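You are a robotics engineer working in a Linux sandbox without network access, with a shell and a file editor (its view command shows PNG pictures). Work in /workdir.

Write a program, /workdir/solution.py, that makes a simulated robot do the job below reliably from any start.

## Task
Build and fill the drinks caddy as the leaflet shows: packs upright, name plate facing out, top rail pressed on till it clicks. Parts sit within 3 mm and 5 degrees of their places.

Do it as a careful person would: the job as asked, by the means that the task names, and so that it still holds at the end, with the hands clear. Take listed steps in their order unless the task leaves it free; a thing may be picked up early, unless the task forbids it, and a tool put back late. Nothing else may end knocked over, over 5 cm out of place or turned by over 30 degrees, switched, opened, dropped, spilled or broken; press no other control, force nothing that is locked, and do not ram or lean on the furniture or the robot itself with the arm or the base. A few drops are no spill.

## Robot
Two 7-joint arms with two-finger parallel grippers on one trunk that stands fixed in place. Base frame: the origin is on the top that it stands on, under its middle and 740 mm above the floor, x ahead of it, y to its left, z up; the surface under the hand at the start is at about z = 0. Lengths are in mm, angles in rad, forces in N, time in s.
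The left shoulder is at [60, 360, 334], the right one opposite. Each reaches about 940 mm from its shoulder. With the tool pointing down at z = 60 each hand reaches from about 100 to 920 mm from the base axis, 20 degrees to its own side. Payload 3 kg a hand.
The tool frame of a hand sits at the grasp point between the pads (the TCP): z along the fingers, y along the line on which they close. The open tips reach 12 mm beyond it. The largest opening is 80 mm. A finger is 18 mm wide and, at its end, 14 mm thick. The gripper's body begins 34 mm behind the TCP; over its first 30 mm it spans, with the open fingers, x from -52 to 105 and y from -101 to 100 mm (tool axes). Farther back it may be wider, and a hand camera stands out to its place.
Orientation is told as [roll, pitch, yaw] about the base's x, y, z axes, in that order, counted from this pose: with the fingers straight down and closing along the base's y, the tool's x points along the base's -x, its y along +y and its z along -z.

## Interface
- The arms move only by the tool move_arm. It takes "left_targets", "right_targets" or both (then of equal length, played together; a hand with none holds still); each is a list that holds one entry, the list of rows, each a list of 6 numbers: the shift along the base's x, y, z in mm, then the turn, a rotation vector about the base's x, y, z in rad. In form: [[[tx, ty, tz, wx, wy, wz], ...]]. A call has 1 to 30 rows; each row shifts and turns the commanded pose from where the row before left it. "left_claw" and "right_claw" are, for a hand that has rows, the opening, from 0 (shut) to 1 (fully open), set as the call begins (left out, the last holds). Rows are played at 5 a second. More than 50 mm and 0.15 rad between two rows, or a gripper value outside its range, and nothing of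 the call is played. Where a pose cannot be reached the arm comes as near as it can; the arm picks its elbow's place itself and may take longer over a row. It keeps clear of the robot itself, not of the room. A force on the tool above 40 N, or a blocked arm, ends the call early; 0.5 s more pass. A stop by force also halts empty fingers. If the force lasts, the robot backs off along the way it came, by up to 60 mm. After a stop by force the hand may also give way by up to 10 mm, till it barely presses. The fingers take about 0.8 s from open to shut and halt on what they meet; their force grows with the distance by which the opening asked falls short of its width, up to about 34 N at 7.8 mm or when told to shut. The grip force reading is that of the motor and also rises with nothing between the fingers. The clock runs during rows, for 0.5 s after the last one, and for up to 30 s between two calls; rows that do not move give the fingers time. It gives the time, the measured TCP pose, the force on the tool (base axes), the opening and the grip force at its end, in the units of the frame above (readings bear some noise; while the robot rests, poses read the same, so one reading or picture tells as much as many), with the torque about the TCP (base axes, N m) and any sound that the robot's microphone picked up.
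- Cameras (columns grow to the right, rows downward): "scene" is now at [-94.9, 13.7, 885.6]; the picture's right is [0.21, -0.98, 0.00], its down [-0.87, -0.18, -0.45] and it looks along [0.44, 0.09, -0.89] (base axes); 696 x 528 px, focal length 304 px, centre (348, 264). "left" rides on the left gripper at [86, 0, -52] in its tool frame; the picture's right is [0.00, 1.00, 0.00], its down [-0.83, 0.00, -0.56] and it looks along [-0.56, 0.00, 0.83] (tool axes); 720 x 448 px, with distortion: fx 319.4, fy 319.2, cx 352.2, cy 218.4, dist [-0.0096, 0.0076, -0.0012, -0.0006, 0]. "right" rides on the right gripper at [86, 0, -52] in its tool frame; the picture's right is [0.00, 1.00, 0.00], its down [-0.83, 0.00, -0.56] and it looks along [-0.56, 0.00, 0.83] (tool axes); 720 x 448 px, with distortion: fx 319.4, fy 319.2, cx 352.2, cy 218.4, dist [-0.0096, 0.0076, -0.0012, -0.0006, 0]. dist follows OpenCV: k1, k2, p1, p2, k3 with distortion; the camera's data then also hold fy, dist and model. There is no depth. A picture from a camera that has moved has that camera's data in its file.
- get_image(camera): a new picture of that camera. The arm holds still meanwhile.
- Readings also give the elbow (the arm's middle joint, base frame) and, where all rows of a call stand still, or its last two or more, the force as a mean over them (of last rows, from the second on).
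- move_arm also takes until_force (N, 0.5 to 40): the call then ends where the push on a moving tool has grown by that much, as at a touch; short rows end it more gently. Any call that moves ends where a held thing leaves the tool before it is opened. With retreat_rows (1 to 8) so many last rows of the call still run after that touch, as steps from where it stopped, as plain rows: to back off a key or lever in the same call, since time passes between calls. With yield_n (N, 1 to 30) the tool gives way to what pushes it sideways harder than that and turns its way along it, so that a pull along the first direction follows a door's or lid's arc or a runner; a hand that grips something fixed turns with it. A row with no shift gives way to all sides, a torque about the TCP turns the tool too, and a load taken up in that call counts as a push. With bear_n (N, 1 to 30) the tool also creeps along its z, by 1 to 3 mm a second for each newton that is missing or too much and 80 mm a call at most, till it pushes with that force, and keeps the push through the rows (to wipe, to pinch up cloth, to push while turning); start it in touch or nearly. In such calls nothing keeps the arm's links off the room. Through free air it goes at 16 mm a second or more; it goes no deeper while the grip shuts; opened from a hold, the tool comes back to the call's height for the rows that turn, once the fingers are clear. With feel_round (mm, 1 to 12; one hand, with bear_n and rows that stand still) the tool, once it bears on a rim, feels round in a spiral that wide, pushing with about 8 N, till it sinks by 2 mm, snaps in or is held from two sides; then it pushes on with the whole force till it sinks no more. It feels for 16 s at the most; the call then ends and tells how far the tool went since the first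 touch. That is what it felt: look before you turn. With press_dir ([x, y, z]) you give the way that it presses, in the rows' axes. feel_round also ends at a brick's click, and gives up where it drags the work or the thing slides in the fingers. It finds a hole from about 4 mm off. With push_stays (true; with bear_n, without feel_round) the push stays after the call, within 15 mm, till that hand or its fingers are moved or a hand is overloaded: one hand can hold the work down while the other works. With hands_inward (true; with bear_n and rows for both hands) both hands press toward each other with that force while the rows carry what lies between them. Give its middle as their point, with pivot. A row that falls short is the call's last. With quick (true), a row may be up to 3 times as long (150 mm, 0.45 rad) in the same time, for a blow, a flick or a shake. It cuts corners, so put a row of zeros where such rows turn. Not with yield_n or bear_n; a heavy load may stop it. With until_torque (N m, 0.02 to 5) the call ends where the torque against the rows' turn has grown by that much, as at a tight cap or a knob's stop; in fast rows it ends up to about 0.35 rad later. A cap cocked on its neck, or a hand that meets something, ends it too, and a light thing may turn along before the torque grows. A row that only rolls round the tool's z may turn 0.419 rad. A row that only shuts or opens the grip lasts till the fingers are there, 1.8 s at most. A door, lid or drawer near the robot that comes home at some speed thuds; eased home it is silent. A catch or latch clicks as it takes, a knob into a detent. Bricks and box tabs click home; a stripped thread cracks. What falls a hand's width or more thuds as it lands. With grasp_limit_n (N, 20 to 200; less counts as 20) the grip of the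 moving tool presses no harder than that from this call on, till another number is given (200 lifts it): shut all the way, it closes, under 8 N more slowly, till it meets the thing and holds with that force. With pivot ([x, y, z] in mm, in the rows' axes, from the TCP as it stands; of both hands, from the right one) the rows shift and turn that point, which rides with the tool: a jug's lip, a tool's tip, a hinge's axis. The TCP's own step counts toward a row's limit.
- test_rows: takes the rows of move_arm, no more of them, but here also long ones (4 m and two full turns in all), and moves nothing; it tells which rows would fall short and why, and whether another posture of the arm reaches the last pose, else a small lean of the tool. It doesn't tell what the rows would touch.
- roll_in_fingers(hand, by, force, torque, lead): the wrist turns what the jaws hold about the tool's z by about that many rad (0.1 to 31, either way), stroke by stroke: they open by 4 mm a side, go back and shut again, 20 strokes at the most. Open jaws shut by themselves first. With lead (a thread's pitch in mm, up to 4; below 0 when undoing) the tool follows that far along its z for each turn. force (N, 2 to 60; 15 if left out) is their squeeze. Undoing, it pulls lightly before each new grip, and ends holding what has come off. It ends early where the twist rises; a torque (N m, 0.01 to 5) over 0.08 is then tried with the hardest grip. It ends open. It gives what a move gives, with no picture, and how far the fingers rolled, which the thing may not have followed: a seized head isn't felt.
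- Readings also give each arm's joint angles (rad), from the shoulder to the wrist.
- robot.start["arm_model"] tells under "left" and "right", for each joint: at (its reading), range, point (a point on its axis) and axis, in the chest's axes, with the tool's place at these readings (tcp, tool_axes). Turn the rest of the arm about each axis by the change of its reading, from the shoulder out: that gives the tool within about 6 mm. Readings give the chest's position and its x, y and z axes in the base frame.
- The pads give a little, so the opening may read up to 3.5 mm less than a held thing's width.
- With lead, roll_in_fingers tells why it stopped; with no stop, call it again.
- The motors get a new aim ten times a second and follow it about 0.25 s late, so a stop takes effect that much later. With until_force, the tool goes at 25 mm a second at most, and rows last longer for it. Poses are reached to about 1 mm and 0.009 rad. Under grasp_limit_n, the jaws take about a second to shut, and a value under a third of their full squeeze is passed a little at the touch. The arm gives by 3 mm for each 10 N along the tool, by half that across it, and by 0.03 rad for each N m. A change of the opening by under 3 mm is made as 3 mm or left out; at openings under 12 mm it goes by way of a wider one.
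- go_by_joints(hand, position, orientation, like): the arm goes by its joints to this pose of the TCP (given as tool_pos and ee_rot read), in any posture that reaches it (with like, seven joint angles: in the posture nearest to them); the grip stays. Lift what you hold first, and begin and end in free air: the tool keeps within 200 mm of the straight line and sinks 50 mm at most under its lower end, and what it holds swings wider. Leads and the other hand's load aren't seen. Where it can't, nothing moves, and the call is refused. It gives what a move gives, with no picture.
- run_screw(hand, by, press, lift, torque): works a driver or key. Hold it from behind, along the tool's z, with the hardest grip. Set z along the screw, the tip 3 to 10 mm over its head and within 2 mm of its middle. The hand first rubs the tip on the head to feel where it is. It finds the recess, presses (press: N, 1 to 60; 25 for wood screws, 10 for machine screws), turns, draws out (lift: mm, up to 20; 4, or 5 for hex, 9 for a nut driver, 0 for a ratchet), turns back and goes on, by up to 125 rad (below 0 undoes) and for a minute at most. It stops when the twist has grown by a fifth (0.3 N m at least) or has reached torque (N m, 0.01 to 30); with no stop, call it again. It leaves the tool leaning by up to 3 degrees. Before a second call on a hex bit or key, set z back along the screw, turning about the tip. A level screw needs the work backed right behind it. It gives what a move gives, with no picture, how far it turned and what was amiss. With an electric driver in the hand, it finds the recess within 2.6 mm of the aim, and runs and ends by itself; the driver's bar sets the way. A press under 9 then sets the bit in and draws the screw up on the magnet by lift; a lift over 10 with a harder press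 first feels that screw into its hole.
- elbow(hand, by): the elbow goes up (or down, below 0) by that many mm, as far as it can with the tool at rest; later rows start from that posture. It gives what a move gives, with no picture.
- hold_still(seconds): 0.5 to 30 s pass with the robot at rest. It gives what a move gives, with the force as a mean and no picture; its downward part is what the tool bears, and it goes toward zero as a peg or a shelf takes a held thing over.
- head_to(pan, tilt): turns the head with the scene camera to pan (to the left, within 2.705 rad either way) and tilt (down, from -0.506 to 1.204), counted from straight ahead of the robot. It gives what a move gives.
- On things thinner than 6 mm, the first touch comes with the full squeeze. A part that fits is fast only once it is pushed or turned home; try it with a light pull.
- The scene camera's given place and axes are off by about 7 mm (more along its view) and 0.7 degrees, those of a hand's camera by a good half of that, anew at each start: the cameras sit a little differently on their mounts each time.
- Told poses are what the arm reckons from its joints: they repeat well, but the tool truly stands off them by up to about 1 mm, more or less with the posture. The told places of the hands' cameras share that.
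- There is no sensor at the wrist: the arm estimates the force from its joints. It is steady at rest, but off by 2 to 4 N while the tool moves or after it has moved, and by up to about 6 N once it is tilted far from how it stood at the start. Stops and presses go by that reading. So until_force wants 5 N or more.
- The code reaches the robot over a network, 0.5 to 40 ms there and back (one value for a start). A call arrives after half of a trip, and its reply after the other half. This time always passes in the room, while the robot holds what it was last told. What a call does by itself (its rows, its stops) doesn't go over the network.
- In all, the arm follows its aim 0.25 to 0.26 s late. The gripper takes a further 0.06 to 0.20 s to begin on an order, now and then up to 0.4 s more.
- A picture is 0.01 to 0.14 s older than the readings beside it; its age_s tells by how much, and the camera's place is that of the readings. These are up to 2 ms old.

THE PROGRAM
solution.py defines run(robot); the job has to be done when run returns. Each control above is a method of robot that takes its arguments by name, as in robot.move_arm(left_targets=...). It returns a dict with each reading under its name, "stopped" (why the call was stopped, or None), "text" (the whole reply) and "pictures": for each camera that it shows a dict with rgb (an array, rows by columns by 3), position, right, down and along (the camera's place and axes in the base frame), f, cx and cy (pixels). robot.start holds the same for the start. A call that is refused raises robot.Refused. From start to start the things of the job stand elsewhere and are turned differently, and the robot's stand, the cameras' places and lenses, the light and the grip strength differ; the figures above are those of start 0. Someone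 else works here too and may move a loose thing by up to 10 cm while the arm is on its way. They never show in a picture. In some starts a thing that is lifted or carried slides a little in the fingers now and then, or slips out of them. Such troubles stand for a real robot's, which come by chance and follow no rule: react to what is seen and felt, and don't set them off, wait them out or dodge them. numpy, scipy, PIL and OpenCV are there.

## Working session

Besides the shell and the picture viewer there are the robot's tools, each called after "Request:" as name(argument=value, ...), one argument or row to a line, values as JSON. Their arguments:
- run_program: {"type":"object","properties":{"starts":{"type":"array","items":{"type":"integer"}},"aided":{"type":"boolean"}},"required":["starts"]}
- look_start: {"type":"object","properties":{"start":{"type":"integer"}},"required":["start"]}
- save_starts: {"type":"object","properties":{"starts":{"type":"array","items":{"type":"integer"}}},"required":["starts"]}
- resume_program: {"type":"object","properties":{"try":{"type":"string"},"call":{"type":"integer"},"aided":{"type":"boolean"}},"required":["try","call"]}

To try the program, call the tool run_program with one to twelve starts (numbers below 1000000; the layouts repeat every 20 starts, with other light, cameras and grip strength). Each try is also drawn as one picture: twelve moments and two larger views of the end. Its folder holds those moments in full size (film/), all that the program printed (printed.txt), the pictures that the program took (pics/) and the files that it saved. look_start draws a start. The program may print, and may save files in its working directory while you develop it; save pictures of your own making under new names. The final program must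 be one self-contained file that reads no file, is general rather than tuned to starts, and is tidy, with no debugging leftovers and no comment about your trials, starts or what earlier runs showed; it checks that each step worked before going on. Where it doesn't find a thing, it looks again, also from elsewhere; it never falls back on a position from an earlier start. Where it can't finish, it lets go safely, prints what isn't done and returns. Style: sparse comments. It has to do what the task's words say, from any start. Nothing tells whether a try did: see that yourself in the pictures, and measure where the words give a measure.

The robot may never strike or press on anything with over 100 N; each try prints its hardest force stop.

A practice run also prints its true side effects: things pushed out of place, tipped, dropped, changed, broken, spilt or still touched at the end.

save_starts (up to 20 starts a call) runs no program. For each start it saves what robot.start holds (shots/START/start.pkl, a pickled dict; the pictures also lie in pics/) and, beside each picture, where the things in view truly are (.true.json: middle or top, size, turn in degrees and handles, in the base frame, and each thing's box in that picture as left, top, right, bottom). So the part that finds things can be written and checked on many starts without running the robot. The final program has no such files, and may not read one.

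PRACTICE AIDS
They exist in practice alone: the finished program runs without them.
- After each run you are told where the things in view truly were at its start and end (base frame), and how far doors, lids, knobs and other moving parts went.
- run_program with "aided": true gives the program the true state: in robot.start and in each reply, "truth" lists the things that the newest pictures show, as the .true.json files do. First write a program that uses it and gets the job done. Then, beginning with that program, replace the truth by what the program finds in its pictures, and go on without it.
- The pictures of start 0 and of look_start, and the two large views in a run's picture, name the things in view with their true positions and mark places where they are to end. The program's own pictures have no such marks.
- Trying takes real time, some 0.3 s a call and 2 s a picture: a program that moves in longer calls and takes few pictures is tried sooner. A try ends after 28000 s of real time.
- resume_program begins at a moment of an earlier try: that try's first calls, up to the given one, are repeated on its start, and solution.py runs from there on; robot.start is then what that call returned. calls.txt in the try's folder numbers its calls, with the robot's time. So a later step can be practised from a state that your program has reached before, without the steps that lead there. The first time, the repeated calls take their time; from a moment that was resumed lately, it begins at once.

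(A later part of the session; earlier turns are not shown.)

```bash
cd /workdir && wc -l src/*.py && cat src/a_geom.py src/b_parts.py
```

```text
   178 src/a_geom.py
   221 src/b_parts.py
   228 src/c_vision.py
   302 src/d_search.py
   191 src/e_arm.py
   177 src/f_cell.py
   260 src/g_scene.py
   413 src/h_handling.py
   308 src/i_job.py
  2278 total
"""Builds and fills the drinks caddy: name plate, walls, dividers, packs, top rail."""
import copy
import functools
import itertools
from collections import namedtuple

import cv2
import numpy as np
from scipy.optimize import linear_sum_assignment
from scipy.sparse.csgraph import dijkstra
from scipy.spatial.transform import Rotation

PI = np.pi
EX, EY, EZ = np.eye(3)
CORNERS = np.array(list(itertools.product((-1.0, 1.0), repeat=3)))
GROW = np.array([[-1.0], [1.0]])


class Trouble(Exception):
    """A step did not work."""


# ---------------------------------------------------------------- geometry

def rot(vector):
    return cv2.Rodrigues(np.asarray(vector, float))[0]


def rotvec(matrix):
    return Rotation.from_matrix(matrix).as_rotvec()


def pose(p=(0, 0, 0), R=np.eye(3)):
    T = np.eye(4)
    T[:3, :3], T[:3, 3] = R, p
    return T


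def flat(x, y, z, yaw=0.0):
    return pose((x, y, z), rot(EZ * yaw))


def inv(T):
    return pose(-T[:3, :3].T @ T[:3, 3], T[:3, :3].T)


def apply(T, points):
    return np.asarray(points) @ T[:3, :3].T + T[:3, 3]


def shifted(T, by):
    return pose(T[:3, 3] + by, T[:3, :3])


def nudged(T, twist):
    """T shifted and turned about its own origin, in outer axes."""
    return pose(T[:3, 3] + twist[:3], rot(twist[3:]) @ T[:3, :3])


def twisted(poses, twists):
    """As nudged, for many twists at once."""
    moved = np.broadcast_to(poses, twists.shape[:-1] + (4, 4)).copy()
    turns = Rotation.from_rotvec(twists[..., 3:].reshape(-1, 3)).as_matrix().reshape(twists.shape[:-1] + (3, 3))
    moved[..., :3, :3], moved[..., :3, 3] = turns @ moved[..., :3, :3], moved[..., :3, 3] + twists[..., :3]
    return moved


def gap(A, B):
    """The twist that takes A to B."""
    return np.r_[B[:3, 3] - A[:3, 3], rotvec(B[:3, :3] @ A[:3, :3].T)]


def line(A, B, step=45.0, turn=0.13):
    """Evenly spaced poses after A, up to B."""
    twist = gap(A, B)
    count = max(1, int(np.ceil(max(norm(twist[:3]) / step, norm(twist[3:]) / turn))))
    return [nudged(A, twist * (k + 1) / count) for k in range(count)]


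def yaw_of(T):
    return np.arctan2(T[1, 0], T[0, 0])


def wrap(angle):
    return (angle + PI) % (2 * PI) - PI


def norm(v):
    return np.linalg.norm(v, axis=-1)


def around(middle, half):
    return middle - half, middle + half


def box(x, y, z):
    return np.array([x, y, z], float).T


def hidden(eye, points, boxes):
    """Whether a box lies between the eye and each point."""
    ray = (points - eye)[:, None, :]
    ray = np.where(np.abs(ray) < 1e-9, 1e-9, ray)
    a, b = (boxes[:, 0] - eye) / ray, (boxes[:, 1] - eye) / ray
    enter, leave = np.minimum(a, b).max(-1), np.maximum(a, b).min(-1)
    return ((enter < leave) & (leave > 0) & (enter < 1)).any(-1)


def solids(boxes, poses):
    """The boxes at each pose, as rows of middle, half sizes and axes."""
    poses = np.reshape(poses, (-1, 4, 4))
    middle = boxes.mean(1) @ poses[:, :3, :3].transpose(0, 2, 1) + poses[:, None, :3, 3]
    half = np.tile((boxes[:, 1] - boxes[:, 0]) / 2, (len(poses), 1))
    return np.c_[middle.reshape(-1, 3), half, np.repeat(poses[:, :3, :3].reshape(-1, 9), len(boxes), 0)]


def separations(first, second, cap):
    """For each solid of the first set, its least gap to the second (below 0: overlap), or cap if that is less."""
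    axes = second[:, 6:].T.reshape(3, 3, -1)
    local = (first[:, :3] @ axes.reshape(3, -1)).reshape(len(first), 3, -1) - (second.T[:3, None] * axes).sum(0)
    i, j = np.nonzero((np.abs(local) - second.T[3:6]).max(1) < cap + norm(first[:, None, 3:6]))
    a, b = first.T.take(i, 1), second.T.take(j, 1)
    own = a[6:].reshape(3, 3, -1)
    C, t = np.einsum("kim,kjm->ijm", own, b[6:].reshape(3, 3, -1)), (own * (b[:3] - a[:3])[:, None]).sum(0)[:, None]
    A, ha, hb = np.abs(C), a[3:6, None], b[None, 3:6]
    faces = np.maximum(np.abs(t[:, 0]) - ha[:, 0] - (A * hb).sum(1), np.abs((C * t).sum(0)) - hb[0] - (A * ha).sum(0)).max(0)
    i, faces, C, t, A, ha, hb = (column.compress(faces < cap, -1) for column in (i, faces, C, t, A, ha, hb))
    p, q = [1, 2, 0], [2, 0, 1]
    crossed = np.abs(t[q] * C[p] - t[p] * C[q]) - ha[p] * A[q] - ha[q] * A[p] - hb[:, p] * A[:, q] - hb[:, q] * A[:, p]
    crossed = np.where(A < 0.999, crossed / np.sqrt(np.maximum(1 - C ** 2, 1e-6)), -np.inf)
    least = np.full(len(first), float(cap))
    np.minimum.at(least, i, np.maximum(faces, crossed.max((0, 1))))
    return least


def separation(first, second, cap=60.0):
    return separations(first, second, cap).min()


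class Shape:
    """Solid boxes and the edges that show in a picture, in a part's own axes."""

    def __init__(self, boxes):
        self.boxes = np.array(boxes, float)
        self.lo, self.hi = self.boxes[:, 0].min(0), self.boxes[:, 1].max(0)
        self.edges, self.posts = np.zeros((0, 13)), []

    def edge(self, a, b, face, other, bright=0):
        """An edge between two faces; bright is 1 where `face` is the brighter side, -1 where darker."""
        a, b = np.array(a, float), np.array(b, float)
        cuts = np.linspace(a, b, int(np.ceil(norm(b - a) / 12)) + 1)
        rows = [np.r_[p, q, face, other, bright] for p, q in zip(cuts, cuts[1:])]
        self.edges = np.vstack([self.edges, rows])

    def rim(self, x, y, z, up=1, hole=False, bright=0, trim=0.8):
        """The four edges round a level rectangle."""
        out = -1 if hole else 1
        for i, s in enumerate((-out, out)):
            self.edge((x[0] + trim, y[i], z), (x[1] - trim, y[i], z), up * EZ, s * EY, bright)
            self.edge((x[i], y[0] + trim, z), (x[i], y[1] - trim, z), up * EZ, s * EX, bright)

    def uprights(self, x, y, z, notch=False):
        for (i, sx), (j, sy) in itertools.product(enumerate((-1, 1)), repeat=2):
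            self.edge((x[i], y[j], z[0]), (x[i], y[j], z[1]), sy * EY, (-sx if notch else sx) * EX)

    def outline(self, eye):
        """The edges, and the flanks of the dark round posts as seen from eye."""
        rows = [self.edges]
        for x, radius, z0, z1 in self.posts:
            toward = np.r_[eye[0] - x, eye[1], 0]
            near = min(radius / norm(toward), 0.9)
            toward /= norm(toward)
            cuts = np.linspace(z0, z1, int((z1 - z0) / 12) + 2)
            for side in (-1, 1):
                out = toward * near + side * np.cross(EZ, toward) * np.sqrt(1 - near ** 2)
                p = x * EX + radius * out
                rows.append([np.r_[p + a * EZ, p + b * EZ, toward, out, -1] for a, b in zip(cuts, cuts[1:])])
        return np.vstack(rows)


# ---------------------------------------------------------------- parts (mm; x along the part, z up from its foot)

TRAY_TOP, BASE_TOP, GROOVE_FLOOR, WALL_TOP = 10.0, 18.0, 10.0, 64.0
GROOVE_DEPTH = BASE_TOP - GROOVE_FLOOR
FLOORS = (0, TRAY_TOP, 18.5)  # the table, a tray, a rack or the base
SIDE_Y, PLATE_Y, ROW_Y = 41.0, -61.0, 23.0
NOTCH_X = (-112.0, -56.0, 0.0, 56.0, 112.0)
CELL_X = (-84.0, -28.0, 28.0, 84.0)
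PEG_X, PEG_HEIGHT, NOTCH_DEPTH, NOTCH_HALF, BEVEL = 84.0, 14.0, 23.2, 3.6, 1.5
BACK_ROW = ("berry", "coffee", "chai", "malt")
FRONT_ROW = ("orange", "cocoa", "lemon", "mint")
TINTS = {"berry": (0.34, 0.26), "coffee": (0.10, -0.17), "chai": (0.81, -0.23), "malt": (-0.20, 0.25),
         "orange": (0.49, -0.87), "cocoa": (0.41, -0.37), "lemon": (0.17, -1.14), "mint": (-0.29, -0.47)}


def slot_shape():
    shape = Shape([box((-138, 138), (-70, 70), (0, BASE_TOP))])
    shape.rim(around(0, 45.5), around(PLATE_Y, 2.65), BASE_TOP, hole=True, bright=1)
    return shape


def base_shape():
    shape = slot_shape()
    shape.rim((-138, 138), (-70, 70), BASE_TOP)
    for y, half in ((-SIDE_Y, 3.75), (0, 8.75), (SIDE_Y, 3.75)):
        shape.rim(around(0, 127.75), around(y, half), BASE_TOP, hole=True, bright=1)
    return shape


def leaflet_shape():
    shape = Shape([box((-210, 210), (0, 4), (0, 297))])
    for side in (-1, 1):
        shape.edge((210 * side, 0, 3), (210 * side, 0, 294), -EY, side * EX, bright=1)
    shape.edge((-208, 0, 297), (208, 0, 297), -EY, EZ, bright=1)
    shape.edge((-208, 0, 0), (208, 0, 0), -EY, -EZ)
    return shape


def block_shape(length, thickness, height):
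    x, y = around(0, length / 2), around(0, thickness / 2)
    shape = Shape([box(x, y, (0, height))])
    shape.rim(x, y, height)
    shape.rim(x, y, 0, up=-1)
    shape.uprights(x, y, (1, height - 1))
    return shape


def wall_shape(thickness, pegs=()):
    y, top = around(0, thickness / 2), WALL_TOP - GROOVE_FLOOR
    floor = top - NOTCH_DEPTH
    ends = [-127] + [x + s * NOTCH_HALF for x in NOTCH_X for s in (-1, 1)] + [127]
    teeth = list(zip(ends[::2], ends[1::2]))
    shape = Shape([box((-127, 127), y, (0, floor))] + [box(x, y, (floor, top)) for x in teeth]
                  + [box(around(x, 4), (-4, 4), (top, top + PEG_HEIGHT)) for x in pegs])
    for x in teeth:
        shape.rim(np.where(np.abs(x) < 127, x + np.array([BEVEL, -BEVEL]), x), y, top)
    for x in NOTCH_X:
        for s in (-1, 1):
            lip = x + s * NOTCH_HALF
            shape.edge((lip, y[0] + 0.8, top - BEVEL), (lip, y[1] - 0.8, top - BEVEL), (EZ - s * EX) / np.sqrt(2), -s * EX)
        shape.uprights(around(x, NOTCH_HALF), y, (floor + 1, top - 2), notch=True)
        for side in y:
            shape.edge((x - 3, side, floor), (x + 3, side, floor), EZ, np.sign(side) * EY)
    shape.uprights((-127, 127), y, (1, top - 2))
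    shape.rim((-127, 127), y, 0, up=-1)
    shape.posts = [(x, 3.95, top + 2, top + PEG_HEIGHT - 2) for x in pegs]
    return shape


def divider_shape():
    y, top = (-3, 3), WALL_TOP - BASE_TOP
    notches = [around(-SIDE_Y, NOTCH_HALF), around(0, 5 + NOTCH_HALF), around(SIDE_Y, NOTCH_HALF)]
    ends = [-53, *np.ravel(notches), 53]
    shape = Shape([box((-53, 53), y, (NOTCH_DEPTH, top))]
                  + [box(x, y, (0, NOTCH_DEPTH)) for x in zip(ends[::2], ends[1::2])])
    bevelled = around(0, 52.85), around(0, 2.85)
    shape.rim(*bevelled, top - 0.15)
    shape.uprights(*bevelled, (1, top - 1))
    for side in (-1, 1):
        shape.edge((52.85 * side, -2.2, 0.15), (52.85 * side, 2.2, 0.15), side * EX, -EZ)
        for left, right in zip(ends[::2], ends[1::2]):
            shape.edge((left + 2, 2.85 * side, 0.15), (right - 2, 2.85 * side, 0.15), side * EY, -EZ)
    for x in notches:
        shape.uprights(x, y, (2.5, NOTCH_DEPTH - 1), notch=True)
        for side in y:
            shape.edge((x[0] + 1, side, NOTCH_DEPTH), (x[1] - 1, side, NOTCH_DEPTH), -EZ, np.sign(side) * EY)
    return shape


def rail_shape():
    x, y, z = around(0, 93.4), around(0, 7.6), (58.0, 72.4)
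    shape = Shape([box(x, y, z)] + [box(around(s * PEG_X, 6), (-6, 6), (0, z[0])) for s in (-1, 1)])
    shape.rim(x, y, z[1], trim=2)
    shape.rim(x, y, z[0], up=-1, trim=2)
    shape.uprights(x, y, (z[0] + 2, z[1] - 2))
    for s in (-1, 1):
        shape.posts.append((s * PEG_X, 7.9, 3, z[0] - 3))
        for angle in np.arange(8) * PI / 4:
            out = rot(EZ * angle) @ EX
            middle, half = s * PEG_X * EX + 7.7 * out, 2.2 * np.cross(EZ, out)
            shape.edge(middle - half, middle + half, -EZ, out)
    return shape


def rack_shape(part):
    """The two ridges between which a thin part stands on its tray."""
    x, ys = around(0, 0.7 * part.hi[0]), [around(side * (part.hi[1] + 3), 2) for side in (-1, 1)]
    shape = Shape([box(x, y, (0, 9)) for y in ys])
    for y in ys:
        shape.rim(x, y, 9)
        shape.rim(x, y, 0, up=-1)
    return shape


def racked_shape(part):
    """A part as it shows on its tray, with its foot behind the rack if it has one."""
    racked = copy.copy(part)
    racked.boxes = np.vstack([part.boxes, *([RACKS[part].boxes] if part in RACKS else [])])
    return racked


def built_shape(parts):
    """The base with the edges of the given (shape, pose) parts added, and without the rims that they fill."""
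    built = Shape(BASE.boxes)
    built.edges = BASE.edges
    for shape, T in parts:
        local = apply(inv(T), (built.edges[:, :3] + built.edges[:, 3:6]) / 2)
        covered = ((local > shape.lo - 1.5) & (local < shape.hi + 1.5)).all(1) & (built.edges[:, 12] > 0)
        e = shape.edges
        added = np.c_[apply(T, e[:, :3]), apply(T, e[:, 3:6]), e[:, 6:9] @ T[:3, :3].T, e[:, 9:12] @ T[:3, :3].T, e[:, 12]]
        built.edges = np.vstack([built.edges[~covered], added])
    return built


BASE, SIDE, MIDDLE = base_shape(), wall_shape(6), wall_shape(16, (-PEG_X, PEG_X))
DIVIDER, RAIL = divider_shape(), rail_shape()
PLATE, PACK, SLOT, LEAFLET = block_shape(90, 4.2, 34), block_shape(45.3, 25.3, 82), slot_shape(), leaflet_shape()
RACKS = {part: rack_shape(part) for part in (SIDE, DIVIDER, PLATE)}
BODY_HEIGHTS = {MIDDLE: (0, WALL_TOP - GROOVE_FLOOR), RAIL: RAIL.boxes[0, :, 2]}
TRAY = Shape([box(around(0, 135.5), around(0, 140.5), (0, TRAY_TOP))])
STANDING = (np.eye(3),)
PACK_RESTS, PART_RESTS = (STANDING + (rot(EX * PI / 2), rot(turn * PI / 2)) for turn in (EY, -EX))
ABOUT_FACE = flat(0, 0, 0, PI)
LEAFLET_LEAN, LEAFLET_X = np.radians(30), 492.0

# The hand in the tool's axes: palm, body, camera, the box opposite it, flange, round wrist.
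HAND = np.array([box((-20, 20), (-101, 101), (-58, -34)), box((-31, 31), (-103, 103), (-105, -58)),
                 box((20, 106), (-18, 18), (-95, -36)), box((-53, -20), (-20, 20), (-90, -45)),
                 box((-52, 52), (-52, 52), (-165, -105)),
                 *(box(around(0, x), around(0, y), (-290, -165)) for x, y in ((70, 36), (57, 57), (36, 70)))])
# The room that the hand's camera needs to see what is held.
LENS = np.array([box((70, 100), (-10, 10), (-60, -30))])

# The room: table, back wall, shelf, the robot's camera mast with its foot, and its two round columns.
ROOM = np.array([box((-200, 900), (-1200, 1200), (-100, 0)), box((728, 900), (-1200, 1200), (0, 900)),
                 box((425, 900), (-1200, 1200), (640, 900)),
                 box((-120, 12), (-18, 18), (0, 900)), box((-120, 69), (-27, 27), (0, 104)), box((-60, 60), (-55, 55), (0, 60)),
                 *(box((-100, x), around(y, half), (0, 400)) for y in (-360, 360) for x, half in ((135, 35), (120, 62), (98, 80)))])


def body_of(shape):
    """The corners of a part's main block, without pegs and posts."""
    lo, hi = shape.lo.copy(), shape.hi.copy()
    lo[2], hi[2] = BODY_HEIGHTS.get(shape, (lo[2], hi[2]))
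    return lo, hi


def head_down(shape):
    return pose((0, 0, shape.hi[2]), rot(EY * PI))


def finger_boxes(width):
    """Both fingers in the tool's axes, as stacked boxes."""
    steps = ((12, 2, 0, 15), (2, -7, 0, 18), (-7, -20, 7, 23), (-20, -40, 10, 27))
    return np.array([box((-10, 10), sorted((s * (width / 2 + inner), s * (width / 2 + outer))), (z1, z0))
                     for s in (-1, 1) for z0, z1, inner, outer in steps])


def pads_shape(width):
    """The edges of the dark pads that the hand's camera sees, in the tool's axes."""
    shape, w = Shape([box((0, 1), (0, 1), (-200, -199))]), width / 2
    for s in (-1, 1):
        shape.edge((8.25, s * (w + 1), 9.2), (8.25, s * (w + 7), 9.2), EX, EZ, -1)
        shape.edge((-8.25, s * (w + 1), -6.4), (-8.25, s * (w + 6), -6.4), -EZ, -EX, -1)
        shape.edge((8.25, s * (w + 9.45), -4.5), (8.25, s * (w + 9.45), 7), EX, s * EY, -1)
        shape.edge((6, s * (w + 7.93), -6.4), (-6, s * (w + 7.93), -6.4), -EZ, s * EY, -1)
    return shape


def hand(poses, width):
    return solids(np.vstack([HAND, finger_boxes(width)]), poses)


def laid(shape, T, floor):
    """T turned about the shape's middle till a face lies level, and set on the floor height."""
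    middle, k = (shape.lo + shape.hi) / 2, np.abs(T[2, :3]).argmax()
    R = Rotation.align_vectors([EZ], [T[:3, k] * np.sign(T[2, k])])[0].as_matrix() @ T[:3, :3]
    return pose(np.r_[apply(T, middle)[:2], floor + (shape.hi - middle)[k]], R) @ pose(-middle)


def levelled(shape, T):
    """T laid exactly on the floor that it nearly rests on, if there is one."""
    rests = [laid(shape, T, floor) for floor in FLOORS]
    return next((rest for rest in rests if norm(gap(T, rest)[:3]) < 2.5 and norm(gap(T, rest)[3:]) < 0.03), T)


class Thing:
    def __init__(self, name, shape, T):
        self.name, self.shape, self.T = name, shape, T
        self.home, self.lost, self.missed = None, False, []

    @property
    def middle(self):
        return apply(self.T, (self.shape.lo + self.shape.hi) / 2)

    @property
    def boxes(self):
        """The room that it claims. A pack in its cell yields a little to a finger's back."""
        return self.shape.boxes - GROW * EY * 4.4 * (self.shape is PACK and self.home is not None)
```

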